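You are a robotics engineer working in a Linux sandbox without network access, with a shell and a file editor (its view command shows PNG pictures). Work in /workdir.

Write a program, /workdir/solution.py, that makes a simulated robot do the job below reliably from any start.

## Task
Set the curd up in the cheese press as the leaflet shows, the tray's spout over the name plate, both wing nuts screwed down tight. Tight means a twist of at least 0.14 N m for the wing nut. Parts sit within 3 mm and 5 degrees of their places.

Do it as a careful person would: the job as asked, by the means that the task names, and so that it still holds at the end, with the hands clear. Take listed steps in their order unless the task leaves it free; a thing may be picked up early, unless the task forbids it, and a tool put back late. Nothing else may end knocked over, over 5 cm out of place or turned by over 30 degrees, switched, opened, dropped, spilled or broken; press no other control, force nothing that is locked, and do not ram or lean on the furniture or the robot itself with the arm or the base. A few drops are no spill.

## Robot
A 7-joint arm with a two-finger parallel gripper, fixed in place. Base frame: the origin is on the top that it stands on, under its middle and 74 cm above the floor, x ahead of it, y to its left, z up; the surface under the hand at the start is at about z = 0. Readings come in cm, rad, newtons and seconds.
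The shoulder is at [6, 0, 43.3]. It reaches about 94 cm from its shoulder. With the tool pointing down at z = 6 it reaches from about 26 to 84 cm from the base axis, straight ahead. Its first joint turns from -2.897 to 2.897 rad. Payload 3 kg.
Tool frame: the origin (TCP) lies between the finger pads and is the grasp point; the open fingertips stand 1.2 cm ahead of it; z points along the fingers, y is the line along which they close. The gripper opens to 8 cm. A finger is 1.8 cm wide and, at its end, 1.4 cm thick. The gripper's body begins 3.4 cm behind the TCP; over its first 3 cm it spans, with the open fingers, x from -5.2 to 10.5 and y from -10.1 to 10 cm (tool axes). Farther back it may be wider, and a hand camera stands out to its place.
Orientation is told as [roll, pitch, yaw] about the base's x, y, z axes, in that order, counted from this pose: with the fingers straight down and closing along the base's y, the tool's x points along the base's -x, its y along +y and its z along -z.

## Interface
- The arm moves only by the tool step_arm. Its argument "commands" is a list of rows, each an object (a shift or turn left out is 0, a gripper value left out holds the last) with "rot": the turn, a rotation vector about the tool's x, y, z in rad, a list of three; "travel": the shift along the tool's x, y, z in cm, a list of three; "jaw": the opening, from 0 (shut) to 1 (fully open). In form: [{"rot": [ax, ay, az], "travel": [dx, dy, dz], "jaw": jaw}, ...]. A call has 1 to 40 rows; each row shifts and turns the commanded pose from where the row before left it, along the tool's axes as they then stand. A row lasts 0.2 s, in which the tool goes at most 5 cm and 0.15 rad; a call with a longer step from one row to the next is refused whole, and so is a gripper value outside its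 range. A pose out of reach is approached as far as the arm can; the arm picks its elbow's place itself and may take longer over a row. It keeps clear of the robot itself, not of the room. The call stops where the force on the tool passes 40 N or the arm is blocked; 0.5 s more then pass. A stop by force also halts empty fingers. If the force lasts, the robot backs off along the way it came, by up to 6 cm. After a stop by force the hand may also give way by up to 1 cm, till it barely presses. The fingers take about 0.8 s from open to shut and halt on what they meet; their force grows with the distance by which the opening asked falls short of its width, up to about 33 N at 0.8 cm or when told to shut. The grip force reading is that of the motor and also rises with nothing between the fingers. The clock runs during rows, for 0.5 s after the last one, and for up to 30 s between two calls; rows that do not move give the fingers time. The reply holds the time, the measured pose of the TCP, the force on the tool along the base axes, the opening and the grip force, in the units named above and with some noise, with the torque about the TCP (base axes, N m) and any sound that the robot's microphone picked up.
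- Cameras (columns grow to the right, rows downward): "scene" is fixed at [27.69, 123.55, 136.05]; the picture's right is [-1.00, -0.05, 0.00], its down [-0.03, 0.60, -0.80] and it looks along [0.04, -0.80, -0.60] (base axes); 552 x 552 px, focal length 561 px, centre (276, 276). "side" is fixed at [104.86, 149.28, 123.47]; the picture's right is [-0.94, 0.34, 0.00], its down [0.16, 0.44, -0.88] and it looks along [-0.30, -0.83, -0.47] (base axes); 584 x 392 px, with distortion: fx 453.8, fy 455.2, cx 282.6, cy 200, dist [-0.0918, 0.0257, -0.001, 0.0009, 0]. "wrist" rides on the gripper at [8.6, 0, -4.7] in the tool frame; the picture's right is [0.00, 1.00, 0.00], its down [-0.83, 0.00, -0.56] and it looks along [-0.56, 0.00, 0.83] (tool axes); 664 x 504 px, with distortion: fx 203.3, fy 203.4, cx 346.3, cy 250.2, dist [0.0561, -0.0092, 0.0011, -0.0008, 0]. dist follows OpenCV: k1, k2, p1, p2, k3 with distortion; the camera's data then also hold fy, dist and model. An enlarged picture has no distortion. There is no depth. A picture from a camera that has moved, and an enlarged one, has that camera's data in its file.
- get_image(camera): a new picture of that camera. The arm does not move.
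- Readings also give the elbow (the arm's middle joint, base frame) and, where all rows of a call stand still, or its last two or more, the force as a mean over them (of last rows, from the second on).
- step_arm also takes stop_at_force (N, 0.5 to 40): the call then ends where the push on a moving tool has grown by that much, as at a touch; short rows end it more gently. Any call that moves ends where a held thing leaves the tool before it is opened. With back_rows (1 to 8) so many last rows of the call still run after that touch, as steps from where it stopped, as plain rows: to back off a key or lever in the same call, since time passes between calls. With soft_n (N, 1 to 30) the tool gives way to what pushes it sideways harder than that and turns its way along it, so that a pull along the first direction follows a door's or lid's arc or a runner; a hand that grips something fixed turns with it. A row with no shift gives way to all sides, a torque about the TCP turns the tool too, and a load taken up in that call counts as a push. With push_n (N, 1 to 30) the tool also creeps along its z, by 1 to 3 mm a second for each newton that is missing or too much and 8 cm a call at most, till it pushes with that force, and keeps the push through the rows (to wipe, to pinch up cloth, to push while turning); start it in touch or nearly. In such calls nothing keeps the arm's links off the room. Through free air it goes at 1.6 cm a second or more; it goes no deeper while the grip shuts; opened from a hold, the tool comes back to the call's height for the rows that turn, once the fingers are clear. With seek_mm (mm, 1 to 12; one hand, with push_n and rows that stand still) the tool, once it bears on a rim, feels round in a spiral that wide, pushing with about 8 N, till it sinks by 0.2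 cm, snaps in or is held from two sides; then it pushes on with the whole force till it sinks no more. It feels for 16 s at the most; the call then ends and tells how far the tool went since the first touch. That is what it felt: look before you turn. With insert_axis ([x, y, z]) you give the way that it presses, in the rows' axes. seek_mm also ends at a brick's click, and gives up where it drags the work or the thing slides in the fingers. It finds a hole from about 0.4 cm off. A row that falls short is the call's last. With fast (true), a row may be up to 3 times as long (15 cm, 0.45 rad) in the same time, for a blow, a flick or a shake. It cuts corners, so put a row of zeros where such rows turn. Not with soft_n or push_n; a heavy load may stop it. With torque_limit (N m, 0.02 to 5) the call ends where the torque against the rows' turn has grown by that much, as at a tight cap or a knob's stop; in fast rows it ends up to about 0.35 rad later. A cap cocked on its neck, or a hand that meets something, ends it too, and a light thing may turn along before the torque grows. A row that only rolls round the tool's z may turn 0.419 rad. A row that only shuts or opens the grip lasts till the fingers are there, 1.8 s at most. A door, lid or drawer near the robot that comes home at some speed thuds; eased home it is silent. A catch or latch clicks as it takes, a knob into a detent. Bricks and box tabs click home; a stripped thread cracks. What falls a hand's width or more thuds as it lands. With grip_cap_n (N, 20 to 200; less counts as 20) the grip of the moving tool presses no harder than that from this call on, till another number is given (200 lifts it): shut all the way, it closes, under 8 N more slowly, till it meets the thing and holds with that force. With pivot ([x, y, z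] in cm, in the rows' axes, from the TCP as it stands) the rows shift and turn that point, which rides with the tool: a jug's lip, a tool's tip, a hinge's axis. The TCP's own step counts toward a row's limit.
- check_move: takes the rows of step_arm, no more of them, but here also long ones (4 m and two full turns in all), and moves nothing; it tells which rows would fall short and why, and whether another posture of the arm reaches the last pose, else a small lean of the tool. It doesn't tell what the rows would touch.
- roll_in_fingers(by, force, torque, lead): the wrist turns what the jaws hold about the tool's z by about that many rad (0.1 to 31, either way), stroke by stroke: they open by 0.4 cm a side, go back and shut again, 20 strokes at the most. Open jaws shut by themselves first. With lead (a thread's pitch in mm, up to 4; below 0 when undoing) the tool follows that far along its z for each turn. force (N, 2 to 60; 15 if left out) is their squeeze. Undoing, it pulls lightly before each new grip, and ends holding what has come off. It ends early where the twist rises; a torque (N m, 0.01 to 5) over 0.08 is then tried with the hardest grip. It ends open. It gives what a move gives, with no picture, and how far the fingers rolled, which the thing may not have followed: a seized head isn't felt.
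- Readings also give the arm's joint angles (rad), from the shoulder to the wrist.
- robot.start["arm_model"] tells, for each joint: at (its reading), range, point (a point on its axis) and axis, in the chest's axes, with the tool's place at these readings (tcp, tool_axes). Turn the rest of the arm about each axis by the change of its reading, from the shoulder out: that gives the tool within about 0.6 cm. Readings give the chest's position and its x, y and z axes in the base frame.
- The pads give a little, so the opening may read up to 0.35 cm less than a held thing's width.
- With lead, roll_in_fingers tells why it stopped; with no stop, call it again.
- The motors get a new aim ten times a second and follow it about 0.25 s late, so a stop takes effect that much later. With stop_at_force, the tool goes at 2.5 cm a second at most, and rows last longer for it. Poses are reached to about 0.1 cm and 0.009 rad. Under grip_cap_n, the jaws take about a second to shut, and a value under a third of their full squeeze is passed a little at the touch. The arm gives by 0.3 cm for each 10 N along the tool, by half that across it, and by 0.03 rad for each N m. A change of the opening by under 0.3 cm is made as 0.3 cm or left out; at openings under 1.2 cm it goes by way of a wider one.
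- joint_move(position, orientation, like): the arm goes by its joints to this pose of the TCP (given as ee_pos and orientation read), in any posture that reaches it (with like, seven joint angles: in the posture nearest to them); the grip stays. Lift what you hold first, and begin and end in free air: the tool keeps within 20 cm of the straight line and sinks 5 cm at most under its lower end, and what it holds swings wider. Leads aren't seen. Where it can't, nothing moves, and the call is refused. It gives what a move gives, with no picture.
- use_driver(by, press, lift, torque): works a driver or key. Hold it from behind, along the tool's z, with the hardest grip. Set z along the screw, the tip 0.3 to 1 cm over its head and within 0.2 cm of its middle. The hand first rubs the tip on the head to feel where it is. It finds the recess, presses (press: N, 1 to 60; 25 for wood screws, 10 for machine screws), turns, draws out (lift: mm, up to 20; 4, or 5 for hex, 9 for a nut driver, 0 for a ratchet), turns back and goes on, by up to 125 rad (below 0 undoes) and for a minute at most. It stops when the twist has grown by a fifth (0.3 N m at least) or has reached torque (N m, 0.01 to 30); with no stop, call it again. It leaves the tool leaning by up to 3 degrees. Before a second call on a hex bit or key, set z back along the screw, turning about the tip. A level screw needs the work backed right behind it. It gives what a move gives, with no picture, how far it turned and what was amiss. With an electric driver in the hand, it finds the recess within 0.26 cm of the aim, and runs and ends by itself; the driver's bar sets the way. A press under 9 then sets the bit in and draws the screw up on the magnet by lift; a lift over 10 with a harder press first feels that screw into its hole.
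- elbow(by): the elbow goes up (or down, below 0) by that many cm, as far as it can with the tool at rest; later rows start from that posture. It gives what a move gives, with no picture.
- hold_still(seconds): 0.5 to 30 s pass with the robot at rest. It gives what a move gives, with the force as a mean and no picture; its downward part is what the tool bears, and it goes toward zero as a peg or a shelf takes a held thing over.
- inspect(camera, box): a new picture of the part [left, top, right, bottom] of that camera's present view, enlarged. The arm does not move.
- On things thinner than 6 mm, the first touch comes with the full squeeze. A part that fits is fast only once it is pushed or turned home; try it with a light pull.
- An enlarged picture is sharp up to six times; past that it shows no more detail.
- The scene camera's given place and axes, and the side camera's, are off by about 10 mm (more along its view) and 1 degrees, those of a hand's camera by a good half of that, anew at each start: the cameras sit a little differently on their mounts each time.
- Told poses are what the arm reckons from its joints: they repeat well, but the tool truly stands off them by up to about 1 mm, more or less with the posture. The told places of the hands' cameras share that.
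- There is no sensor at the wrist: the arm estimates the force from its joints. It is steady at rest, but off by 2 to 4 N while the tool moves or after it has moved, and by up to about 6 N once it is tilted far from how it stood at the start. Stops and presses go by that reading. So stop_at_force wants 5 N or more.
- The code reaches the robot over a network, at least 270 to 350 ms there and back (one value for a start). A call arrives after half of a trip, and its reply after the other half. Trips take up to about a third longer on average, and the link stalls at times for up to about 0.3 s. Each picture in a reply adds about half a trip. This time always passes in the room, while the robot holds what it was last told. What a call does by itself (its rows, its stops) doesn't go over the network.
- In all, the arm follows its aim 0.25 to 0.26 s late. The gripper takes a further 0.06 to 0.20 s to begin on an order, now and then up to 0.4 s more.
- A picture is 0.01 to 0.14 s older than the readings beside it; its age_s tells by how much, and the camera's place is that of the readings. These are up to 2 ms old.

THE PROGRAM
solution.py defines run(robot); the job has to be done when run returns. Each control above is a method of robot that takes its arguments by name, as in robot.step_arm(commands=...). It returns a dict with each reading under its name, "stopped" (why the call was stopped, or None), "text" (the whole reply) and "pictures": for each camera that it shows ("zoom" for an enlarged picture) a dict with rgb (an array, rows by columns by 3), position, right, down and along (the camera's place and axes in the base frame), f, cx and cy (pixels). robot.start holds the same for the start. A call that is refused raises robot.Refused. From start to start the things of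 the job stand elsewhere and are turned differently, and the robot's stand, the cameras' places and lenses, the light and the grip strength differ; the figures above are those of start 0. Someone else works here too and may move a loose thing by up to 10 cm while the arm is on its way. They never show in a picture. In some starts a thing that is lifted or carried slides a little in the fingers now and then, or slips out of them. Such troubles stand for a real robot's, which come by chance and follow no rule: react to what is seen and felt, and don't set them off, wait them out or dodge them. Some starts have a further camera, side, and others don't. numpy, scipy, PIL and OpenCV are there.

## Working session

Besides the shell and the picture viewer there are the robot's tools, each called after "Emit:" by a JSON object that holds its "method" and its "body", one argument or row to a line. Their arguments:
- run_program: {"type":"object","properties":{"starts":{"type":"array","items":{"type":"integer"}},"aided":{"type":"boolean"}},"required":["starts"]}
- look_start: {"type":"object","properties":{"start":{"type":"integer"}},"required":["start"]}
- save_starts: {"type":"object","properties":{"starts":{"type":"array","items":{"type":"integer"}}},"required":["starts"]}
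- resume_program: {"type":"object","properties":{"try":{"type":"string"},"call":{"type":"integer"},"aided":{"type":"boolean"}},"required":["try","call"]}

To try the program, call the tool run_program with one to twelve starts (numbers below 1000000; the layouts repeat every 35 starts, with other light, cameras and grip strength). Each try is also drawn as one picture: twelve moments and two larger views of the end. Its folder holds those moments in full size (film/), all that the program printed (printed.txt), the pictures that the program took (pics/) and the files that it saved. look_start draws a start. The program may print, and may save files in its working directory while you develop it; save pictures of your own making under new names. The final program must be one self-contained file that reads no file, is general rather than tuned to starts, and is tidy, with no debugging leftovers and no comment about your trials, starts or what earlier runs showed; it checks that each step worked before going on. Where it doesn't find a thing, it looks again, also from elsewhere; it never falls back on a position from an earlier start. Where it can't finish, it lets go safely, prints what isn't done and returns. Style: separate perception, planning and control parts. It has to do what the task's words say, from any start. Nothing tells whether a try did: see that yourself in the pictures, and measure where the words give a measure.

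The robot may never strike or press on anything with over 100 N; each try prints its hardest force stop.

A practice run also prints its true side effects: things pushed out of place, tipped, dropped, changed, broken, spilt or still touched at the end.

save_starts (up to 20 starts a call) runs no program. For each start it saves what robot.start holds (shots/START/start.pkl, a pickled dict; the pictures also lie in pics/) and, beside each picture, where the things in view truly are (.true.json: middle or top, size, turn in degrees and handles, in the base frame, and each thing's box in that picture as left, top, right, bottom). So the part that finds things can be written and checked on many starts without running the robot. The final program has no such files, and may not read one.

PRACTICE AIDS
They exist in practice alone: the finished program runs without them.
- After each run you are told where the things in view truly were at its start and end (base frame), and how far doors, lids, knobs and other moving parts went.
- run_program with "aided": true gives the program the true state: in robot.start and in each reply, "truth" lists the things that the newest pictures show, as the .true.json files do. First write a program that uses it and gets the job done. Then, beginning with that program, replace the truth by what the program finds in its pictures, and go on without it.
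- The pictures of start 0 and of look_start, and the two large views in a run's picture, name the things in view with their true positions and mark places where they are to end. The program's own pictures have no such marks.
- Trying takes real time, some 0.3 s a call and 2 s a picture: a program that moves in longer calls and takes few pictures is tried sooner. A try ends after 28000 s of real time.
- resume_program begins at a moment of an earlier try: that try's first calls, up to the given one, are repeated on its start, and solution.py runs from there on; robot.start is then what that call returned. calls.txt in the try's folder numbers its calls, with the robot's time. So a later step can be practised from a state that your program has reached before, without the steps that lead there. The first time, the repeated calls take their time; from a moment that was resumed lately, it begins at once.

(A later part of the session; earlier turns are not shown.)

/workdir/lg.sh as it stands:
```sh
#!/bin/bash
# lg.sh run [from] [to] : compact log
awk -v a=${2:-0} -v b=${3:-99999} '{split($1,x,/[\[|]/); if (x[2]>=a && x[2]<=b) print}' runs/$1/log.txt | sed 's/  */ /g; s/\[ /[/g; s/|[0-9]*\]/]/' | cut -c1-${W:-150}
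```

```bash
cd /workdir && cat src/i_run* devhooks.py dl.py
```

```text
# ======================================================================================
# Control: the job
# ======================================================================================

MOST_SETBACKS = 9


class Job(Screwer):
    def __init__(self, robot):
        super().__init__(robot)
        self.tightened = []

    def prepare(self):
        for _ in range(3):
            try:
                self.survey(self.find_press())
                return self.measure_press()
            except Setback as setback:
                print("While looking round:", setback)
        raise GiveUp("the press could not be measured")

    def fetch(self, step):
        """Takes a part for a step from where it lies to its seat, laying it anew if need be."""
        scene, moves = self.scene, 0
        seat = seat_of(step, scene.press)
        noted = sorted((part for part in scene.loose if part.kind is step.kind),
                       key=lambda part: np.linalg.norm((part.middle - seat.p)[:2]) > 3)
        if not noted:
            raise Setback("none is in sight")
        part, views = self.examine(noted[0])
        if step.kind is not NUT_KIND and sits_in_place(step, part, scene.press):
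            return scene.note_seated(step, part)
        for _ in range(8):
            transfer = self.planner.transfer(part, step, moves)
            if not transfer:
                self.planner.unreached.clear()
                raise Setback("no way to take it was found")
            if not self.pick_up(step.kind, transfer.pick, views):
                part = min((p for p in scene.loose if p.kind is step.kind),
                           key=lambda p: np.linalg.norm(p.middle - part.middle))
            elif not transfer.to_seat:
                part, views = self.examine(self.put_aside(transfer.put.part.axis[2] > 0.85))
                moves += 1
            elif step.kind is NUT_KIND:
                return scene.note_seated(step, self.insert(step))
            else:
                part, views = self.check_seat(step, self.insert(step).pose.R)
                if step in scene.seated:
                    return None
        raise Setback("it was not brought into a good grip")

    def carry_out(self, step, tight=False):
        """Works on a step till it is done, taking stock anew after each setback."""
        self.planner.unreached.clear()
        for setbacks in range(MOST_SETBACKS):
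            try:
                if setbacks:
                    self.recover(step, setbacks)
                if step not in self.scene.seated:
                    self.fetch(step)
                if step.kind is NUT_KIND and (self.scene.seated[step].p[2] > NEAR_WASHER):
                    self.run_down(step)
                if tight:
                    self.tighten(step)
                    self.tightened.append(step)
                return
            except Setback as setback:
                print(f"Setback with the {step.kind.name}: {setback}")
        raise GiveUp(f"the {step.kind.name} gave too many setbacks")

    def free_hand(self):
        """Puts down what the hand holds, opens it and lifts it."""
        if self.still_holds():
            self.put_aside(True)
        self.arm.set_jaws(min(max(self.arm.width + 1.0, 3.0), FULL_OPENING))
        self.arm.follow([self.kinematics.within_span(self.arm.tool.shifted(4 * Z), 0, FULL_STRETCH)])

    def recover(self, step, setbacks):
        """Frees the hand and looks for the step's part: on its seat, then all round."""
        scene, seat = self.scene, seat_of(step, self.scene.press)
        left_there = not self.still_holds() and np.linalg.norm((self.arm.tool.p - seat.p)[:2]) < 10
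        self.free_hand()
        scene.seated.pop(step, None)
        scene.update()
        self.measure_press()
        if left_there or step.kind is NUT_KIND:
            score, part, _ = self.look_at_seat(step, seat.R)
            if score > SURE and sits_in_place(step, part, scene.press):
                return scene.note_seated(step, part)
        if setbacks % 3:
            return self.survey(slant=0.4 * (setbacks % 2 == 0))
        return self.survey(self.overview(self.kinematics.polar(scene.press.pose)[0]), spread=1.25)

    def run(self):
        self.prepare()
        for step in LEAFLET_STEPS:
            self.carry_out(step)
        for step in reversed(NUT_STEPS):
            self.carry_out(step, tight=True)

    def left_to_do(self):
        seated = self.scene.seated if self.scene else ()
        return ([f"seat a {step.kind.name}" for step in LEAFLET_STEPS if step not in seated]
                + ["tighten a wing nut" for step in NUT_STEPS if step not in self.tightened])

    def withdraw(self):
        """Lets go safely and takes the hand well clear."""
        arm = self.arm
        try:
            self.free_hand()
        except Setback:
            if self.still_holds():
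                arm.feel(arm.tool.shifted(-arm.tool.p[2] * Z), GENTLE, 6)
                self.let_go(self.grip)
        arm.follow([self.kinematics.within_span(arm.tool.shifted(Z * max(0, 34 - arm.tool.p[2])),
                                                *WRIST_SPAN)])


def run(robot):
    job = Job(robot)
    try:
        job.run()
        print("The press is set up, and both wing nuts are tight.")
    except (GiveUp, robot.Refused) as reason:
        print(f"Stopped, as {reason}. Not done: {', '.join(job.left_to_do())}.")
    job.withdraw()


# ---- development hooks (not in the final build)
import pickle as _pk, time as _tm, os as _os, traceback as _tb
from PIL import Image as _Im, ImageDraw as _Dr
cv2.setNumThreads(1)
np.set_printoptions(precision=2, suppress=True, linewidth=200)
_D = dict(n=0, calls=0, t=0.0, k=0)
_print = print
def print(*a):
    with open('log.txt', 'a') as f: _print(f"[{_D['calls']}|{_D['t']:.0f}]", *a, file=f)
class _Spy:
    def __init__(s, r): s.r = r; s.start = r.start; s.Refused = r.Refused
    def __getattr__(s, n):
        f = getattr(s.r, n)
        def g(**k):
            _D['calls'] += 1; r = f(**k); _D['t'] = r.get('time', _D['t'])
            if r.get('stopped'): print('     STOP', r['stopped'].split(';')[0].replace('stopped in ', '').replace('the force on the tool changed by as much as was asked', 'F')[:90], r.get('ee_pos'), r.get('contact_force'))
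            _D['text'] = r.get('text', '')
            if 'gripper_force' in r: _D['gf'] = r['gripper_force']
            if r.get('sound') or r.get('sounds') or 'heard' in r.get('text', ''): print('     SOUND', [l for l in r['text'].split('\n') if 'sound' in l or 'heard' in l])
            if n == 'check_move' and 'short' in r['text']: print('     check', r['text'][:200])
            return r
        return g
def _ov(view, bodies, label, screens=()):
    im = np.ascontiguousarray((255 * np.clip(view.rgb / 255., 0, 1) ** .75).astype(np.uint8))
    for b, c in zip(bodies, [(255, 0, 255), (0, 255, 255)] * 9):
        (P,), T, (vis,) = b.shape.edges(b.pose.local([view.eye.p])); W = b.pose(P[vis])
        for u in view.project(W[view.shows(W, screens)]): cv2.circle(im, (int(u[0] * 16), int(u[1] * 16)), 18, c, -1, cv2.LINE_AA, 4)
    cv2.putText(im, f"{_D['calls']} {label}", (5, 28), 0, .9, (255, 255, 0), 2); _D['k'] += 1
    _Im.fromarray(im).save(f"ov_{_D['calls']:04d}_{_D['k'] % 10}_{label.split()[0]}.jpg", quality=85)
def _dump(name, **k):
    def enc(v):
        if isinstance(v, View): return ('View', {a: enc(b) for a, b in v.__dict__.items() if a not in ('screens', 'rgb')}, cv2.imencode('.png', v.rgb)[1], v.opening)
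        if isinstance(v, Part): return ('Part', v.kind.name, v.pose.p, v.pose.R)
        if isinstance(v, Body): return ('Body', [n for n, s in globals().items() if s is v.shape][0], v.pose.p, v.pose.R)
        if isinstance(v, Pose): return ('Pose', v.p, v.R)
        if isinstance(v, list): return [enc(x) for x in v]
        return v
    _pk.dump({a: enc(b) for a, b in k.items()}, open(name, 'wb'))
def _dec(v):
    if isinstance(v, list): return [_dec(x) for x in v]
    if isinstance(v, tuple) and v and isinstance(v[0], str):
        if v[0] == 'Pose': return Pose(*v[1:])
        if v[0] == 'Part': return Part([s.kind for s in LEAFLET_STEPS if s.kind.name == v[1]][0], Pose(*v[2:]))
        if v[0] == 'Body': return Body(globals()[v[1]], Pose(*v[2:]))
        if v[0] == 'View':
            w = View.__new__(View); w.__dict__.update({a: _dec(b) for a, b in v[1].items()}); w.rgb = cv2.imdecode(v[2], 1)
            w.screens = [Body(hand_shape(round(v[3], 1)), w.tool)]; return w
    return v
def _state(job):
    S = job.scene
    return dict(press=S.press, board=S.board, leaflets=S.leaflets, cloth=cv2.imencode('.png', np.uint8(S.cloth.heights * 20))[1], centre=S.cloth.centre, loose=S.loose,
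                seated=[[LEAFLET_STEPS.index(s), p] for s, p in S.seated.items()], mount=job.arm.mount, grey=job.grey)
def _scene(d):
    S = Scene(d['press']); S.board, S.leaflets, S.loose = d['board'], d['leaflets'], d['loose']; S.cloth = Relief(d['centre']); S.cloth.heights[:] = cv2.imdecode(d['cloth'], 0) / 20
    S.seated = {LEAFLET_STEPS[i]: p for i, p in d['seated']}; S.update(); return S
def _load(f): return {a: _dec(b) for a, b in _pk.load(open(f, 'rb')).items()}
def _desc(job, p):
    B = job.scene.press.pose; return f"{p.kind.name} at {B.local(p.middle)} axis {B.R.T @ p.pose.axis}"
def _wrap(owner, name):
    def deco(f):
        old = owner[name] if isinstance(owner, dict) else getattr(owner, name)
        new = lambda *a, **k: f(old, *a, **k)
        owner.__setitem__(name, new) if isinstance(owner, dict) else setattr(owner, name, new)
    return deco
@_wrap(View, '__init__')
def _(old, s, pic, tcp, opening, *a): s.opening = opening; old(s, pic, tcp, opening, *a)
@_wrap(Rover, 'look')
def _(old, s, *a, **k): v = old(s, *a, **k); _D['views'] = _D.get('views', [])[-5:] + [v]; return v
@_wrap(Rover, 'survey')
def _(old, s, *a, **k):
    old(s, *a, **k); print('SURVEY', [f"{p.kind.name[:3]}{s.scene.press.pose.local(p.middle)[:2].round()}" for p in s.scene.loose])
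    _dump(f"survey_{_D['calls']}.pkl", views=_D['views'], **_state(s))
@_wrap(Rover, 'measure_press')
def _(old, s):
    old(s); P = s.scene.press; print('press', P.pose.p, round(rotvec(P.pose.R)[2] / DEG, 2), round(support(P, _D['views'][-2:], s.scene.stack, .4), 2))
@_wrap(Rover, 'examine')
def _(old, s, rough):
    try: p, views = old(s, rough)
    except Setback:
        _dump(f"exam_{_D['calls']}.pkl", views=_D['views'][-3:], part=rough, **_state(s)); _ov(_D['views'][-1], [rough], 'notfound'); raise
    _dump(f"exam_{_D['calls']}.pkl", views=views, part=p, **_state(s))
    print(' exam', _desc(s, p), [round(float(likeness(p, [v], s.scene.screens)), 2) for v in views]); _ov(views[-1], [p], 'exam'); return p, views
@_wrap(Planner, 'transfer')
def _(old, s, part, step, *a):
    t = _tm.process_time(); r = old(s, part, step, *a)
    if r.pick: print(f"  plan seat={r.to_seat} {r.pick.cost:.1f}+{r.put.cost:.1f} tilt {angle(r.pick.tool.axis, -Z) / DEG:.0f}>{angle(r.put.tool.axis, -Z) / DEG:.0f} lean {angle(r.put.part.axis, Z) / DEG:.0f} grip {r.pick.grip.tool.p} w {r.pick.grip.width:.1f} cpu {_tm.process_time() - t:.0f}")
    return r
@_wrap(globals(), 'in_hand')
def _(old, e, view):
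    sc, p = old(e, view); d = p.pose.twist_from(e.pose); T = view.tool.R.T
    print(f"  hand {sc:.2f} d {T @ (p.middle - e.middle)} rot {(T @ d[3:] / DEG).round(1)} w {view.opening}"); _ov(view, [p], 'hand')
    _dump(f"hand_{_D['calls']}.pkl", view=view, expected=e, part=p); return sc, p
@_wrap(Handler, 'sight_seat')
def _(old, s, step):
    a = seat_of(step, s.scene.press); g = s.guide_for(step)[0]; r = old(s, step); print('  seat shift', r.p - a.p)
    _dump(f"seat_{_D['calls']}.pkl", view=_D['views'][-1], guide=g, held=s.held, **_state(s))
    if g.shape is not PRESS: _ov(_D['views'][-1], [g.placed(Pose(np.r_[r.p[:2], g.pose.p[2]], g.pose.R))], 'guide')
    return r
@_wrap(Handler, 'lower')
def _(old, s, tool, entry, drop):
    r = old(s, tool, entry, drop); print('  lower', r, s.arm.tool.p - tool.p, 'drop', round(drop, 2), 'F', s.arm.force); return r
@_wrap(Handler, 'look_at_seat')
def _(old, s, step, R):
    sc, p, views = old(s, step, R); _ov(views[-1], [p], 'seated', s.scene.screens); _dump(f"check_{_D['calls']}.pkl", views=views, part=p, **_state(s))
    print(f"  seat check {step.kind.name}: {sc:.2f} off {p.pose.p - seat_of(step, s.scene.press).p} tilt {angle(p.pose.axis, Z) / DEG:.1f}", 'ok' if sits_in_place(step, p, s.scene.press) else 'BAD'); return sc, p, views
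@_wrap(Handler, 'close_on')
def _(old, s, kind, w):
    r = old(s, kind, w)
    if kind.soft or not r: print('  close', r, w, s.arm.width, s.arm.grip_force)
    return r
@_wrap(Arm, 'seek_down')
def _(old, s):
    a = s.tool.p; old(s); print('  SEEK', s.tool.p - a, _D['text'].split('\n')[0][:200])
@_wrap(Screwer, 'start_thread')
def _(old, s):
    z = s.arm.tool.p[2]; r = old(s); print('  thread', r, round(s.arm.tool.p[2] - z, 2), s.arm.force, s.arm.torque); return r
@_wrap(Screwer, 'measure_nut')
def _(old, s, step):
    a = s.nut_on(step)
    try: old(s, step)
    finally: _dump(f"nut_{_D['calls']}.pkl", views=_D['views'][-2:], part=a, **_state(s))
    b = s.nut_on(step); print(f"  nut {step.side} z {b.pose.p[2]:.2f} d {b.pose.p - a.pose.p} dyaw {((heading(b.pose.R) - heading(a.pose.R)) / DEG + 90) % 180 - 90:.0f} sup {support(b, _D['views'][-2:], (), .4):.2f} q {s.arm.joints}"); _ov(_D['views'][-1], [b], 'nut')
@_wrap(Screwer, 'stroke')
def _(old, s, step, pace):
    _D['loaded'] = []; r = old(s, step, pace)
    if r or len(_D['loaded']) > 2: print(f"   stroke {step.side} z {s.nut_on(step).pose.p[2]:.2f} {r} left {s.stroke_left(s.nut_on(step)) / DEG:.0f} T/w/gf {' '.join(_D['loaded'])}")
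    return r
@_wrap(Arm, 'roll')
def _(old, s, *a, **k):
    r = old(s, *a, **k); _D.setdefault('loaded', []).append(f"{s.torque[2]}/{s.width}/{_D['gf']}"); return r
@_wrap(Job, 'carry_out')
def _(old, s, step, tight=False):
    if step not in s.scene.seated or tight: _dump(f"state_{_D['calls']}.pkl", **_state(s)); print('STEP', step.kind.name, step.side, 'tight' * tight, f'cpu {_tm.process_time():.0f}')
    old(s, step, tight)
@_wrap(Job, 'prepare')
def _(old, s):
    if not RESUME: return old(s)
    d = _load(RESUME); s.scene = _scene(d); s.planner = Planner(s.kinematics, s.scene); s.arm.mount, s.grey = d['mount'], d['grey']
@_wrap(globals(), 'run')
def _(old, robot):
    r = _Spy(robot)
    if RESUME:
        _D['calls'] = int(RESUME.split('_')[-1][:-4]); f = _os.path.dirname(RESUME) + '/start.pkl'
        st = _pk.load(open(f if _os.path.exists(f) else '/workdir/shots/%d/start.pkl' % (int(RESUME.split('start')[1].split('/')[0]) % 35), 'rb'))
        r.start = {**st, **robot.start, 'pictures': st['pictures'], 'chest position': st['chest position'], 'chest axes': st['chest axes']}
    _pk.dump({**r.start, 'pictures': {'wrist': r.start['pictures']['wrist']}}, open('start.pkl', 'wb'))
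    try: old(r)
    except Exception as e: print(_tb.format_exc()[-1200:]); _print(repr(e))
    print('END cpu', round(_tm.process_time()))
# offline: full source + dev loaders
import sys,glob,time,pickle,json,os
for f in sorted(glob.glob('/workdir/src/[a-z]_*.py')): exec(compile(open(f).read(),f,'exec'))
_h=open('/workdir/devhooks.py').read(); _p=print
exec(_h[:_h.index('@_wrap(View')]); print=_p
_d=open('/workdir/dv.py').read(); exec(_d[_d.index('from mont'):])
```

```bash
cd /workdir && cat src/d_search*
```

```text
# ======================================================================================
# Perception: finding things
# ======================================================================================

SLIDE, DIRECTIONS = 12, 8
SURE = 0.4


def grain(shape):
    """The step, in cm, by which a shape's outline is slid over a picture."""
    return float(np.clip(0.07 * shape.reach, 0.12, 0.5))


def edge_maps(patch):
    """How clearly each cell of a patch shows an edge across each of several directions."""
    gx, gy = (cv2.Sobel(patch, -1, 1 - k, k) / 4 for k in (0, 1))
    xx, xy, yy = ((a * b).sum(-1) for a, b in ((gx, gx), (gx, gy), (gy, gy)))
    a = (np.arange(DIRECTIONS, dtype=np.float32) * np.pi / DIRECTIONS)[:, None, None]
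    across = np.sqrt(np.abs(xx * np.cos(a) ** 2 + xy * np.sin(2 * a) + yy * np.sin(a) ** 2))
    pure = np.maximum(across - 1.3 * np.roll(across, DIRECTIONS // 2, axis=0), 0)
    return np.array([cv2.GaussianBlur(p / (p + 0.08), (0, 0), 0.6) for p in pure])


def slide_outline(view, shape, rotations, middle, colours=None):
    """Slides a shape in each rotation over the picture round middle.

    Gives each rotation's best score, and the pixel at which the shape's middle then lies.
    """
    step = grain(shape) * view.pixels_per_cm(middle)
    half = int(2 * shape.reach / grain(shape)) + SLIDE
    size, centre = 2 * half + 1, view.project(middle)
    grid = centre + step * (np.dstack(np.meshgrid(np.arange(size), np.arange(size))) - half)
    body = Body(shape, Pose(middle - shape.middle))
    maps = edge_maps(view.strips(body, grid, 0.55 * step)) * view.inside(grid)
    slides = np.array(list(itertools.product(range(-SLIDE, SLIDE + 1), repeat=2)))

    def cells(points):
        pixels = view.project((points - shape.middle) @ rotations.transpose(0, 2, 1) + middle)
        index = np.clip(np.round((pixels - centre) / step), SLIDE - half, half - SLIDE) + half
        return pixels, (index @ (1, size)).astype(np.int32)

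    every = max(1, (len(shape.points) + len(shape.walls)) // 130)
    points, tangents, seen = shape.edges((view.eye.p - middle) @ rotations + shape.middle, every)
    pixels, index = cells(points)
    ahead = cells(points + 0.01 * tangents)[0] - pixels
    direction = np.round(np.arctan2(ahead[..., 0], -ahead[..., 1]) / np.pi * DIRECTIONS)
    index += (direction % DIRECTIONS).astype(np.int32) * size ** 2
    shifts = (slides @ (1, size)).astype(np.int32)
    scores = np.array([maps.take(i[s, None] + shifts).mean(0) for i, s in zip(index, seen)])
    if colours:
        patch = view.tint(colours, grid)
        scores *= [0.3 + patch.take(i[:, None] + shifts).mean(0) for i in cells(shape.filling)[1]]
    return scores.max(1), centre + step * slides[scores.argmax(1)]


def peaks(image, radius, least):
    """The pixels (column, row) that top an image within radius, highest first."""
    size = 2 * int(radius) + 1
    tops = (image > least) & (image >= cv2.dilate(image, np.ones((size, size))))
    rows, columns = np.nonzero(tops)
    return np.c_[columns, rows][np.argsort(-image[rows, columns])]


def best(finds):
    """The first in rank of some (score, body) pairs."""
    return max(finds, key=lambda find: find[0], default=(0.0, None))


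def refit(body, views, spans, leeway, screens=(), least_shown=0.7):
    """The best of several fits, one from each span, as (support, body)."""
    bodies = [fit(body, views, narrowing(span), leeway, screens) for span in spans]
    return best((support(b, views, screens, least_shown), b) for b in bodies)


def camera_mount(views, reach):
    """(support, pose): where the camera truly sits on the hand, from a view of each open finger.

    It is sought up to reach from where the views have it, and further along its line of sight.
    """
    tool, eye = views[0].tool, views[0].eye
    both = list(dict.fromkeys(views))

    def from_start(shift):
        H, b = np.eye(3) * 1e-3, np.zeros(3)
        for side, view in zip(SIDES, views):
            finger = open_fingers_shape([side])
            middle = tool(finger.middle)
            ray = view.ray(slide_outline(view, finger, tool.R[None], middle + shift)[1][0])
            across = np.eye(3) - np.outer(ray, ray)
            H, b = H + across, b + across @ (eye.p - middle)
        fingers = Body(open_fingers_shape(SIDES), tool.shifted(np.linalg.solve(H, b)))
        fingers = fit(fingers, both, [0.2, 0.12, 0.07, 0.04, 0.025, 0.02], slack(1, 1, 1, 1))
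        return support(fingers, both), fingers.pose.inv() @ eye

    for view in views:
        view.screens = []
    return best(from_start(eye.R @ shift * reach)
                for shift in itertools.product((-1, 0, 1), (-1, 0, 1), (-1.5, 0, 1.5)))


def press_candidates(view):
    """Places where something green and large enough for the bed may lie on the table."""
    logs = view.logs(1.5)
    green = np.minimum(logs[..., 1] - logs[..., 0], logs[..., 1] - logs[..., 2] + 0.05) > 0.1
    grid = np.dstack(np.meshgrid(*[np.arange(-110.0, 111)] * 2, [BED_TOP]))
    top = sample(green.astype(np.float32), view.project(grid))
    top *= view.shows(grid.reshape(-1, 3)).reshape(top.shape)
    score = cv2.GaussianBlur(top, (0, 0), 4.5) - cv2.GaussianBlur(top, (0, 0), 13)
    places = [grid[row, column] for column, row in peaks(score, 8, 0.2)]
    return [p for p in places if np.linalg.norm(p[:2]) < 90]


def press_near(view, place, screens=()):
    """(support, body) for the press near a place, whichever way round it stands."""
    middle, rotations = np.r_[place[:2], PRESS.middle[2]], yaws(45, np.pi)
    scores, pixels = slide_outline(view, PRESS, rotations, middle)
    starts = [Pose(view.on_level(pixels[k], middle[2]) - PRESS.middle, rotations[k])
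              for k in np.argsort(-scores)[:2]]
    return best(refit(Body(PRESS, pose), [view], (1.2, 0.7), slack(2, 0.05, 0.1, 5), screens)
                for pose in starts)


def name_plate_sides(press, view):
    """How yellow the strip is along each long side of the bed, the -y side first."""
    strip = np.mgrid[-2.5:2.6:0.25, 6.4:7.0:0.05, 1.8:3.4:0.2].reshape(3, -1).T
    shares = []
    for side in SIDES:
        points = press.pose(strip * (1, side, 1))
        shares.append(view.tint(YELLOW, view.project(points)[None]).mean()
                      * view.shows(points, [press]).mean())
    return np.array(shares)


def find_leaflets(board, overview, views):
    """The leaflet that faces the board from a long side, in a list; empty if none is seen."""
    u, v = np.mgrid[-19:20:5.4, 0.06:1:0.17].reshape(2, -1)
    face = np.c_[u, 9.6 * v, 26.5 * v]
    beside = np.vstack([face[:6] - 4 * X, face[-6:] + 4 * X, face[::6] * X - 2 * Y])
    feet = np.mgrid[-50:51:1.5, 14:36:1.5, 0:1].reshape(3, -1).T
    paper = cv2.GaussianBlur(overview.tint(PAPER, overview.grid(1)), (0, 0), 2)
    guesses = []
    for side, askew in itertools.product(yaws(2), range(-12, 13, 4)):
        places = board.pose(feet @ side.T)
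        R = board.pose.R @ side @ turn(Z * askew * DEG)
        inner, outer = (sample(paper, overview.project(places[:, None] + p @ R.T)).mean(1)
                        for p in (face, beside))
        k = np.argmax(inner - outer)
        guesses.append((inner[k] - outer[k], Pose(places[k], R)))
    guesses.sort(key=lambda guess: -guess[0])
    score, leaflet = best(refit(Body(LEAFLET, pose), [overview, *views], (3.0,),
                                slack(3, 0.1, 0.3, 5)) for _, pose in guesses[:4])
    return [leaflet] if max(score, guesses[0][0]) > 0.3 else []


def cloth_heights(relief, views, screens):
    """A generous mound wherever the views agree on a broad patch of yellow or green."""
    every = 4
    cells = np.moveaxis(np.indices(np.array(relief.heights.shape) // every), 0, -1) * every
    places = relief.places(cells + every / 2, 1.5)
    seen, coloured = np.zeros((2, *places.shape[:2]))
    for view in views:
        shown = view.shows(places.reshape(-1, 3), screens).reshape(seen.shape)
        seen += shown
        coloured += shown * (view.tint(YELLOW + GREEN, view.project(places)) > 0.15)
    patch = (coloured > 0.7 * seen).astype(np.uint8)
    for operation, size in ((cv2.MORPH_CLOSE, 3), (cv2.MORPH_OPEN, 17), (cv2.MORPH_DILATE, 3)):
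        disc = cv2.getStructuringElement(cv2.MORPH_ELLIPSE, (size, size))
        patch = cv2.morphologyEx(patch, operation, disc)
    inward = cv2.distanceTransform(patch, cv2.DIST_L2, 3) * every * relief.CELL
    return cv2.resize(np.minimum(2.0 * inward, 11), relief.heights.shape[::-1])


def circle_votes(view, kind, pixels, cell):
    """How clearly the circles of a kind show round each of a grid of pixels."""
    step = np.linalg.norm(np.median(np.diff(pixels, axis=0), axis=(0, 1)))
    maps = edge_maps(view.strips(Part(kind, Pose()), pixels, 0.5 * step))
    votes = 1.0
    for radius in kind.circles:
        ring = 0.0
        for k in range(2 * DIRECTIONS):
            a = k * np.pi / DIRECTIONS
            shift = np.round(radius / cell * np.array([np.sin(a), np.cos(a)])).astype(int)
            ring += np.roll(maps[k % DIRECTIONS], -shift, (0, 1)) / (2 * DIRECTIONS)
        votes = votes * ring
    return votes ** (1 / len(kind.circles))


def sightings(kind, view, scene):
    """(strength, place) for the spots in a view that look most like a part of this kind."""
    size = min(kind.shape.reach, 1.5 if kind is CROSSBAR_KIND else 3.0)
    cell = max(0.13, max(kind.circles) / 16 if kind.circles else size / 7)
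    rim = view.on_level(np.array([(0, 0), (0, 1), (1, 0), (1, 1)]) * view.size, 2.0)[:, :2]
    low, high = view.eye.p[:2] + np.clip([rim.min(0), rim.max(0)] - view.eye.p[:2], -50, 50)
    pixels = view.project(np.dstack(np.meshgrid(np.arange(low[0], high[0], cell),
                                                np.arange(low[1], high[1], cell), [2.0])))
    tint = view.tint(kind.colours, pixels) * view.inside(pixels)
    inner, outer = (cv2.GaussianBlur(tint, (0, 0), share * size / cell) for share in (0.5, 1.3))
    strength = inner - outer
    if kind.circles:
        strength = circle_votes(view, kind, pixels, cell) * np.minimum(3 * inner, 1)
    found = []
    for column, row in peaks(strength.astype(np.float32), size / cell, 0.04)[:25]:
        pixel = pixels[row, column]
        place = scene.ground.landing(view.eye.p, view.ray(pixel), min(kind.shape.middle[2], 1.0))
        if scene.may_hold_part(place) and view.shows(place[None], scene.fixtures)[0]:
            level = scene.ground.under(place) + kind.shape.middle[2]
            found.append((strength[row, column], view.on_level(pixel, level)))
    return found[:4]


def likeness(part, views, screens, least_shown=0.7, give=0.0):
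    """How well the views bear out both the edges and the colour of a part."""
    tints = [0.0]
    for view in views:
        points = part.pose(part.shape.filling)
        points = points[view.shows(points, screens)]
        if len(points) > 5:
            tints.append(view.tint(part.kind.colours, view.project(points)[None]).mean())
    rise = abs(part.pose.axis[2]) if part.kind.reversible else part.pose.axis[2]
    return (support(part, views, screens, least_shown, give) * min(1.0, 0.2 + 2.5 * max(tints))
            * (0.75 if rise < np.cos(part.kind.usual_lean * DEG) else 1.0))


def resting(kind, rotation, view, pixel, middle, ground):
    """The part, turned so, that lies on the ground near middle and shows at a pixel."""
    corners = (kind.shape.corners - kind.shape.middle) @ rotation.T
    for _ in range(2):
        level = (ground.under(middle + 0.85 * corners) - corners[:, 2]).max()
        middle = view.on_level(pixel, np.clip(level, middle[2] - 1.5, middle[2] + 1.5))
    return Part(kind, Pose(middle - rotation @ kind.shape.middle, rotation))


def laid_flat(part, ground):
    """The part set exactly upright or on its side on level ground, if it nearly lies so."""
    axis = part.pose.axis
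    flat = unit(axis * (1, 1, 0)) if abs(axis[2]) < 0.5 else np.sign(axis[2]) * Z
    if angle(axis, flat) > 16 * DEG:
        return None
    part = part.turned(swing(axis, flat))
    low = part.corners[part.corners[:, 2] < part.corners[:, 2].min() + 0.3]
    levels = ground.under(low.mean(0) + 0.5 * (low - low.mean(0)))
    sink = part.corners[:, 2].min() - levels.max()
    if abs(sink) > 0.7 or np.mean(levels > levels.max() - 0.2) < 0.45:
        return None
    return part.placed(part.pose.shifted(-sink * Z))


def sharpened(part, views, ground, screens, span):
    """(likeness, part) after a fit; lying flat is taken where it fits about as well."""
    part = fit(part, views, narrowing(span), slack(1, 0.3, 10, 10), screens)
    score, flat = likeness(part, views, screens), laid_flat(part, ground)
    if flat:
        tilt = 0.1 if abs(flat.pose.axis[2]) > 0.5 else 1.0
        flat = fit(flat, views, narrowing(0.6 * span), slack(1, 0.02, tilt, 10), screens)
        flat_score = likeness(flat, views, screens, give=0.15 * (len(views) > 1))
        if flat_score > 0.9 * score:
            return max(score, flat_score), flat
    return score, part


def by_its_spout(tray, views, screens):
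    """(support, tray), turned by quarters till its spout lies where the views show one."""
    turned = [tray.placed(tray.pose @ Pose(R=R)) for R in yaws(4)]
    return best((support(Body(SPOUT, t.pose), views, screens, give=0.12), t) for t in turned)


def locate(kind, place, views, ground, screens, thorough=False):
    """(likeness, part) for the part of this kind that fits best near a place."""
    def margin(view):
        return min(*view.project(place), *view.size - view.project(place))

    def fits_from(view, middle):
        scores, pixels = slide_outline(view, kind.shape, kind.attitudes, middle, kind.colours)
        level = kind.attitudes[:, 2, 2] > 0.999
        return fits([resting(kind, kind.attitudes[k], view, pixels[k], middle, ground)
                     for k in {*np.argsort(-scores)[:3], np.argmax(scores * level)}])

    def fits(starts):
        return [sharpened(part, views, ground, screens, 2 * grain(kind.shape)) for part in starts]

    views = sorted((v for v in views if v.shows(place[None], screens)[0]), key=margin)[:-3:-1]
    found = fits_from(views[0], place) if views else []
    score, part = best(found)
    if score < 0.5 * SURE:
        return score, part
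    if thorough or score < 1.4 * SURE:
        found += fits_from(views[-1], part.middle)
        part = best(found)[1]
    if kind is TRAY_KIND:
        return best(fits([by_its_spout(part, views, screens)[1]]))
    if thorough:
        found += fits(part.turned(turn(R[0] * 10 * DEG)) for R in yaws(4))
    return best(found)


def find_parts(kind, count, views, scene, taken):
    """Up to count parts of a kind, the likeliest first, away from the bodies taken."""
    def apart(place, bodies):
        return all(body.distance(place) > 0.3 and np.linalg.norm(body.middle - place) > 1.5
                   for body in bodies)

    spots = sorted((spot for view in views for spot in sightings(kind, view, scene)),
                   key=lambda spot: -spot[0])
    found, tried = [], []
    for _, place in spots:
        sure = [part for score, part in found if score > 1.3 * SURE]
        if len(sure) >= count or len(tried) > count + 7:
            break
        if apart(place, taken + sure) and all(np.linalg.norm((place - p)[:2]) > 5 * grain(kind.shape)
                                              for p in tried):
            tried.append(place)
            score, part = locate(kind, place, views, scene.ground, scene.screens)
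            if score > 0.6 * SURE and scene.may_hold_part(part.middle):
                piled = any(np.linalg.norm((part.middle - body.middle)[:2]) < 0.5 * body.shape.reach
                            for body in taken if body.shape is not CROSSBAR)
                found.append((score * scene.trust_in(part) * (0.5 if piled else 1), part))
    parts = []
    for _, part in sorted(found, key=lambda find: -find[0]):
        if apart(part.middle, taken + parts):
            parts.append(part)
    return parts[:count]


def in_hand(expected, view):
    """(support, part) for a held part, which may have slid or swung between the pads.

    One picture does not tell how far off a coil is, so only a plain change counts for it.
    """
    axes, pads, coil = view.tool.R, view.tool(PAD_MIDDLE), expected.shape.coil
    leeway = (slack_along(axes, (0.001, 0.001, 0.1), (0.05, 4, 0.05)) if coil
              else slack_along(axes, (0.15, 0.04, 0.1), (1.5, 4, 1.5)))

    def from_start(drop, swung, span):
        pose = Pose(pads - drop * Z, turn(axes[:, 1] * swung * DEG)) @ expected.pose.shifted(-pads)
        part = fit(expected.placed(pose), [view], narrowing(span), leeway, about=pads)
        return support(part, [view], least_shown=0.3), part

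    score, part = best(from_start(0, 0, span) for span in (0.35, 0.15))
    if score < 0.6:
        drops = np.arange(0, max(1.3, expected.shape.middle[2]) + 0.1, 0.43)
        other = best(from_start(drop, swung, 0.4)
                     for drop in drops for swung in (0, -12, 12, -28, 28))
        if other[0] > 1.15 * score:
            score, part = other
    if coil and np.linalg.norm(part.corners - expected.corners, axis=1).max() < 0.25:
        return score, expected
    return score, part


class Scene:
    """What is known to stand where. Seated parts are kept in the press's axes."""

    def __init__(self, press):
        self.press, self.board = press, Body(BOARD, press.pose)
        self.stand, self.leaflets = Body(ROBOT_STAND, Pose()), []
        self.cloth = Relief(press.pose)
        self.loose, self.seated, self.false_leads = [], {}, []
        self.update()

    def update(self):
        """Builds the reliefs anew: of what parts may lie on, and of that with the leaflet."""
        self.ground = Relief(self.board.pose).with_bodies([self.board, self.press, *self.stack])
        self.standing = self.ground.with_bodies(self.leaflets)

    @property
    def stack(self):
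        return [Part(step.kind, self.press.pose @ pose) for step, pose in self.seated.items()]

    @property
    def fixtures(self):
        return [self.stand, *self.leaflets]

    @property
    def screens(self):
        return [self.press, *self.fixtures, *self.stack]

    def others(self, part):
        """The loose parts but for the one that lies where this part does."""
        return [p for p in self.loose
                if p.kind is not part.kind or np.linalg.norm(p.middle - part.middle) > 1.5]

    def everything(self):
        return self.standing.with_bodies([self.stand, *self.loose], self.cloth.heights)

    def may_hold_part(self, place):
        return bool((np.abs(self.board.pose.local(place)[:2]) < (56, 42)).all() and place[2] < 20
                    and self.standing.under(place) < self.ground.under(place) + 2
                    and self.cloth.under(place) < 5)

    def trust_in(self, part):
        """Halved for each time that a closer look found no such part there."""
        return 0.5 ** sum(lead.kind is part.kind and np.linalg.norm(lead.middle - part.middle) < 2
                          for lead in self.false_leads)

    def note_seated(self, step, part):
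        pose = Pose(part.pose.p, swing(part.pose.axis, Z) @ part.pose.R)
        self.seated[step] = self.press.pose.inv() @ pose
        if step.kind is not NUT_KIND:
            self.seated[step].p[2] = step.kind.seat
        self.loose = self.others(part)
        self.update()

    def note_surroundings(self, overview, views):
        if views:
            self.board = refit(self.board, views, (1.0, 0.3), slack(0.5, 0.02, 0.05, 1))[1]
        self.leaflets = find_leaflets(self.board, overview, views) or self.leaflets
        self.cloth = Relief(self.board.pose)
        self.cloth.heights[:] = cloth_heights(self.cloth, [overview, *views], self.screens)
        self.update()

    def note_loose_parts(self, views):
        wanted = collections.Counter(s.kind for s in LEAFLET_STEPS if s not in self.seated)
        self.loose = []
        for kind, count in wanted.items():
            self.loose += find_parts(kind, count, views, self, self.loose + self.stack)
```

```bash
cd /workdir && W=220 ./lg.sh 026_start49 0 150; ls runs/026_start49 | head -50; sed -n 55,66p runs/026_start49/calls.txt
```

```text
[37] SURVEY ['tra[-20. 7.]', 'cur[-31. 9.]', 'mou[-18. -15.]', 'fol[-36. -14.]', 'blo[28. 9.]', 'cro[-1. -16.]', 'spr[17. -4.]', 'spr[13. 11.]', 'was[24. 1.]', 'was[17. 1.]', 'win[33. -7.]', 'win[30. -0.]']
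[41] press [34.04 16.49 0.02] -89.86 0.71
[41] STEP tray 0 cpu 9
[48] exam tray at [-20. 6.85 2.25] axis [0. 0. 1.] [0.61, 0.82]
[48] plan seat=True 0.4+0.5 tilt 0>0 lean 0 grip [-2.6 -4.86 2.05] w 0.3 cpu 1
[58] hand 0.85 d [0.04 0.01 0.09] rot [-0.3 -0.1 0.1] w 0.27
[61] STOP row 9: the force on the tool passed its limit at 40 N (the readings are from after the sto [33.81, 22.42, 18.73] [2.2, -4.2, -0.6]
[61] Setback with the tray: the hand was stopped on its way
[64] hand 0.44 d [-0.52 -0. 1.13] rot [-0.3 -27.6 0.2] w 0.31
[74] press [34.06 16.47 0.04] -89.76 0.73
[91] SURVEY ['tra[-23. 1.]', 'cur[-31. 9.]', 'mou[-18. -15.]', 'fol[-36. -14.]', 'blo[28. 9.]', 'cro[-1. -16.]', 'spr[13. 10.]', 'spr[17. -4.]', 'was[24. 1.]', 'was[17. 1.]', 'win[29. -1.]', 'win[33. -7.]']
[98] exam tray at [-23.08 1.25 2.24] axis [0. 0. 1.] [0.8, 0.82]
[98] plan seat=True 0.4+0.5 tilt 0>0 lean 0 grip [-2.6 -4.86 2.05] w 0.3 cpu 2
[109] hand 0.84 d [-0.01 0.01 0.11] rot [-0.3 0.5 0.1] w 0.27
[113] STOP row 11: the force on the tool passed its limit at 40 N (the readings are from after the st [33.57, 22.61, 19.48] [-0.6, -1.5, -0.8]
[113] Setback with the tray: the hand was stopped on its way
[115] hand 0.57 d [-0.1 -0. 0.52] rot [-0.6 -11.8 0. ] w 0.27
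[126] press [34.05 16.49 0.03] -89.87 0.8
[143] SURVEY ['tra[-23. -1.]', 'cur[-31. 9.]', 'mou[-18. -15.]', 'fol[-36. -14.]', 'blo[28. 9.]', 'cro[-1. -16.]', 'spr[13. 10.]', 'spr[17. -4.]', 'was[17. 1.]', 'was[24. 1.]', 'win[29. -1.]', 'win[33. -7.]']
[148] exam tray at [-22.72 -0.93 2.25] axis [0. 0. 1.] [0.73, 0.81]
[148] plan seat=True 0.2+0.4 tilt 10>10 lean 0 grip [-0.1 4.86 2.04] w 0.3 cpu 1
calls.txt
check_176.pkl
check_213.pkl
check_251.pkl
check_289.pkl
check_325.pkl
check_390.pkl
check_427.pkl
check_461.pkl
check_496.pkl
check_539.pkl
check_577.pkl
exam_148.pkl
exam_181.pkl
exam_220.pkl
exam_258.pkl
exam_294.pkl
exam_331.pkl
exam_356.pkl
exam_396.pkl
exam_432.pkl
exam_466.pkl
exam_48.pkl
exam_506.pkl
exam_544.pkl
exam_597.pkl
exam_624.pkl
exam_651.pkl
exam_731.pkl
exam_756.pkl
exam_781.pkl
exam_98.pkl
film
film.png
hand_109.pkl
hand_115.pkl
hand_159.pkl
hand_162.pkl
hand_195.pkl
hand_199.pkl
hand_231.pkl
hand_234.pkl
hand_270.pkl
hand_274.pkl
hand_305.pkl
hand_308.pkl
hand_343.pkl
hand_346.pkl
hand_367.pkl
hand_370.pkl
55 105.9 s step_arm
56 107.3 s step_arm
57 108.9 s step_arm
58 109.2 s inspect
59 112.7 s step_arm
60 115.6 s step_arm
61 118.1 s step_arm
62 121.3 s step_arm
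63 124.2 s step_arm
64 124.5 s inspect
65 126.7 s step_arm
66 128.5 s step_arm
```

```bash
cd /workdir && cat src/c_view*
```

```text
# ======================================================================================
# Perception: pictures, and shapes fitted to their edges
# ======================================================================================

CAMERA_IN_TOOL = Pose([8.57, 0.0, -4.63], turn(Y * -34.2 * DEG) @ turn(Z * 90 * DEG))


class View:
    """A picture of the hand's camera without distortion, and where that camera stood."""

    def __init__(self, picture, tcp, opening, mount=CAMERA_IN_TOOL):
        self.f = np.array([picture["f"], picture.get("fy", picture["f"])], float)
        self.centre = np.array([picture["cx"], picture["cy"]], float) - 0.5
        self.rgb = np.ascontiguousarray(picture["rgb"])
        if "dist" in picture:
            lens = np.array([[self.f[0], 0, self.centre[0]], [0, self.f[1], self.centre[1]],
                             [0, 0, 1]])
            self.rgb = cv2.undistort(self.rgb, lens, np.array(picture["dist"], float))
        self.size = np.array(self.rgb.shape[1::-1])
        u, _, vt = np.linalg.svd(np.array([picture[k] for k in ("right", "down", "along")]).T)
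        self.tool = Pose(tcp, u @ vt @ CAMERA_IN_TOOL.R.T)
        self.eye = self.tool @ mount
        self.screens = [Body(hand_shape(round(opening, 1)), self.tool)]
        self.grey = np.zeros(3)

    def project(self, points):
        q = self.eye.local(points)
        return self.centre + self.f * q[..., :2] / np.maximum(q[..., 2:], 1e-3)

    def ray(self, pixels):
        q = (np.asarray(pixels, float) - self.centre) / self.f
        return unit(np.concatenate([q, np.ones_like(q[..., :1])], -1) @ self.eye.R.T)

    def on_level(self, pixels, z):
        ray = self.ray(pixels)
        return self.eye.p + ray * ((z - self.eye.p[2]) / np.minimum(ray[..., 2], -1e-3))[..., None]

    def inside(self, pixels, border=3):
        return ((pixels >= border) & (pixels <= self.size - 1 - border)).all(-1)

    def shows(self, points, screens=()):
        """Which of the points lie in the picture with nothing in front of them."""
        shown = self.inside(self.project(points))
        for screen in [*self.screens, *screens]:
            if shown.any():
                shown[shown] = ~screen.hides(points[shown], self.eye.p)
        return shown

    def pixels_per_cm(self, point):
        return self.f[0] / max(self.eye.local(point)[2], 1.0)

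    @functools.lru_cache(maxsize=8)
    def logs(self, sigma):
        """The logarithms of red, green and blue, blurred."""
        return cv2.log(cv2.GaussianBlur(self.rgb.astype(np.float32), (0, 0), sigma) + 10.0)

    def grid(self, step):
        return np.dstack(np.meshgrid(*[np.arange(0.0, n, step) for n in self.size]))

    def balance(self, board, screens, otherwise):
        """Takes the colour of the grey board as neutral."""
        points = self.on_level(self.grid(14).reshape(-1, 2), BOARD_TOP)
        points = points[board.distance(points - 0.3 * Z) < -0.25]
        points = points[self.shows(points, screens)]
        self.grey = otherwise
        if len(points) > 80:
            self.grey = np.median(sample(self.logs(1.0), self.project(points)[None])[0], axis=0)

    def tint(self, colours, pixels):
        """How like the colours the picture is at some pixels, from 0 to 1."""
        logs = sample(self.logs(1.0), pixels) - self.grey
        features = logs @ np.array([[1, 0, 1 / 3], [-1, -1, 1 / 3], [0, 1, 1 / 3]])
        return np.max([np.exp(-0.5 * (((features - mean) / spread) ** 2).sum(-1))
                       for mean, spread in colours], axis=0).astype(np.float32)

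    @functools.lru_cache(maxsize=8)
    def coil_outline(self, sigma, radius):
        """What is red, with gaps up to twice the radius filled in."""
        logs = self.logs(1.0)
        clear = (logs[..., 0] - logs[..., 1] < 0.5) | (logs[..., 0] + logs[..., 2] < 2 * logs[..., 1] + 0.2)
        clear = cv2.medianBlur(clear.astype(np.uint8), 3)
        near = cv2.distanceTransform(clear, cv2.DIST_L2, cv2.DIST_MASK_PRECISE) <= radius
        filled = cv2.distanceTransform(near.astype(np.uint8), cv2.DIST_L2,
                                       cv2.DIST_MASK_PRECISE) > radius
        return cv2.GaussianBlur(0.7 * filled.astype(np.float32), (0, 0), sigma)

    def strips(self, body, pixels, sigma):
        """The picture at some pixels, with colour boosted against light and shade."""
        sigma = max(1.0, round(sigma * 2) / 2)
        if body.shape.coil:
            radius = 3 * round(self.pixels_per_cm(body.middle) / 4)
            return np.dstack([sample(self.coil_outline(sigma, radius), pixels)] * 3)
        logs = sample(self.logs(sigma), pixels)
        return 1.6 * logs - logs.mean(-1, keepdims=True)


def sample(image, pixels):
    pixels = np.asarray(pixels, np.float32)
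    return cv2.remap(image, pixels[..., 0], pixels[..., 1], cv2.INTER_LINEAR,
                     borderMode=cv2.BORDER_REPLICATE)


def nearest_edges(view, body, pixels, normals, span):
    """Seeks an edge within span pixels along each normal: (offset, trust from 0 to 1)."""
    pitch = max(0.7, span / 8)
    sigma, aside = max(1.0, 0.8 * pitch), max(2.0, 1.3 * pitch)
    count = int(np.ceil(span / pitch)) + 2
    offsets = pitch * np.arange(-count, count + 1)
    across = pixels[:, None] + offsets[None, :, None] * normals[:, None]
    along = (normals[:, ::-1] * (-1, 1))[:, None] * aside
    strips = [view.strips(body, across + k * along, sigma) for k in (-1, 0, 1)]
    profile = sum(strips) / 3
    slope = np.linalg.norm(profile[:, 2:] - profile[:, :-2], axis=-1) * sigma / pitch
    skew = np.linalg.norm(strips[2] - strips[0], axis=-1)[:, 2:-2] * sigma / aside
    left, mid, right = slope[:, :-2], slope[:, 1:-1], slope[:, 2:]
    offsets = offsets[2:-2]
    trust = mid ** 2 / (mid ** 2 + 0.035 ** 2) / (1 + (skew / (0.45 * mid + 1e-6)) ** 4)
    trust *= (mid >= left) & (mid > right)
    best = (trust * mid ** 0.3 * np.exp(-0.5 * (offsets / (0.7 * span)) ** 2)).argmax(1)
    pick = np.arange(len(pixels)), best
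    bend = np.minimum(left[pick] - 2 * mid[pick] + right[pick], -1e-9)
    fine = np.clip(0.5 * (left[pick] - right[pick]) / bend, -0.5, 0.5)
    return offsets[best] + pitch * fine, trust[pick]


class Match:
    """A body's edge points, paired with the edges found within span (cm) of them in a view."""

    def __init__(self, view, body, span, screens=()):
        (points,), tangents, (seen,) = body.shape.edges(body.pose.local([view.eye.p]))
        points, tangents = points[seen], tangents[seen]
        pixels = view.project(body.pose(points))
        ahead = view.project(body.pose(points + 0.01 * tangents)) - pixels
        self.view, self.scale = view, view.pixels_per_cm(body.middle)
        seen = np.zeros(len(points), bool)
        cells = (pixels / (0.8 * body.shape.step * self.scale)).round() @ (1, 1e4)
        seen[np.unique(cells, return_index=True)[1]] = True
        seen &= np.linalg.norm(ahead, axis=1) > 0.002 * self.scale
        self.facing = seen.sum()
        seen &= view.shows(body.pose(points), screens)
        self.points, self.normals = points[seen], unit(ahead[seen])[:, ::-1] * (-1, 1)
        self.span = max(2.0, max(span, body.shape.play) * self.scale)
        self.offset = self.trust = np.zeros(0)
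        if seen.any():
            self.offset, self.trust = nearest_edges(view, body, pixels[seen], self.normals,
                                                    self.span)
        self.targets = pixels[seen] + self.offset[:, None] * self.normals

    def equations(self, pose, middle):
        """Normal equations for the twist about middle that brings the points to their edges."""
        view, world = self.view, pose(self.points)
        q = view.eye.local(world)
        miss = ((view.project(world) - self.targets) * self.normals).sum(1)
        g = self.normals * view.f / q[:, 2:]
        g = np.c_[g, -(g * q[:, :2]).sum(1) / q[:, 2]] @ view.eye.R.T
        J = np.c_[g, np.cross(world - middle, g)]
        spread = max(0.6, self.span / 3)
        weight = self.trust / (1 + (miss / spread) ** 2) ** 2 / spread ** 2 * min(1, 40 / len(q))
        return J.T @ (weight[:, None] * J), J.T @ (weight * miss)


def slack(across, up, tilt, yaw):
    """How far a fit may be expected to move a body: cm, cm, degrees, degrees."""
    return slack_along(np.eye(3), (across, across, up), (tilt, tilt, yaw))


def slack_along(axes, shifts, turns):
    """The same along and about any three axes, as the stiffness that holds a fit back."""
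    frame = np.kron(np.eye(2), axes)
    return frame @ np.diag(np.r_[shifts, np.multiply(turns, DEG)] ** -2.0) @ frame.T


def fit(body, views, spans, leeway, screens=(), about=None):
    """The body moved till its edges lie on those that the views show.

    The leeway holds for turns about its middle, or about a given place.
    """
    pivot = Pose(body.shape.middle if about is None else body.pose.local(about))
    anchor = pose = body.pose @ pivot
    for span in spans:
        matches = [Match(view, body.placed(pose @ pivot.inv()), span, screens) for view in views]
        for _ in range(3):
            H, b = leeway, leeway @ pose.twist_from(anchor)
            for match in matches:
                if len(match.points) > 3:
                    h, g = match.equations(pose @ pivot.inv(), pose.p)
                    H, b = H + h, b + g
            pose = pose.nudged(-np.linalg.solve(H, b))
    return body.placed(pose @ pivot.inv())


def support(body, views, screens=(), least_shown=0.7, give=0.0):
    """The share of the body's visible edges that the views bear out.

    It counts against the body if less than least_shown of its edges are visible at all.
    With give, the body may first slide about that far to suit each view.
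    """
    bodies = [fit(body, [view], narrowing(give), slack(give, 0.01, 0.1, 0.3), screens)
              if give else body for view in views]
    matches = [Match(view, body, 0.08, screens) for view, body in zip(views, bodies)]
    found = sum((m.trust * np.exp(-0.5 * (m.offset / (0.5 * m.span)) ** 2)).sum() for m in matches)
    return found / max(sum(len(m.trust) for m in matches),
                       least_shown * np.mean([m.facing for m in matches]), 10)


def narrowing(span):
    """Spans for a fit that begins with edges up to span away."""
    return [s for s in span * 0.55 ** np.arange(8) if s > 0.06] + [0.05, 0.05]
```

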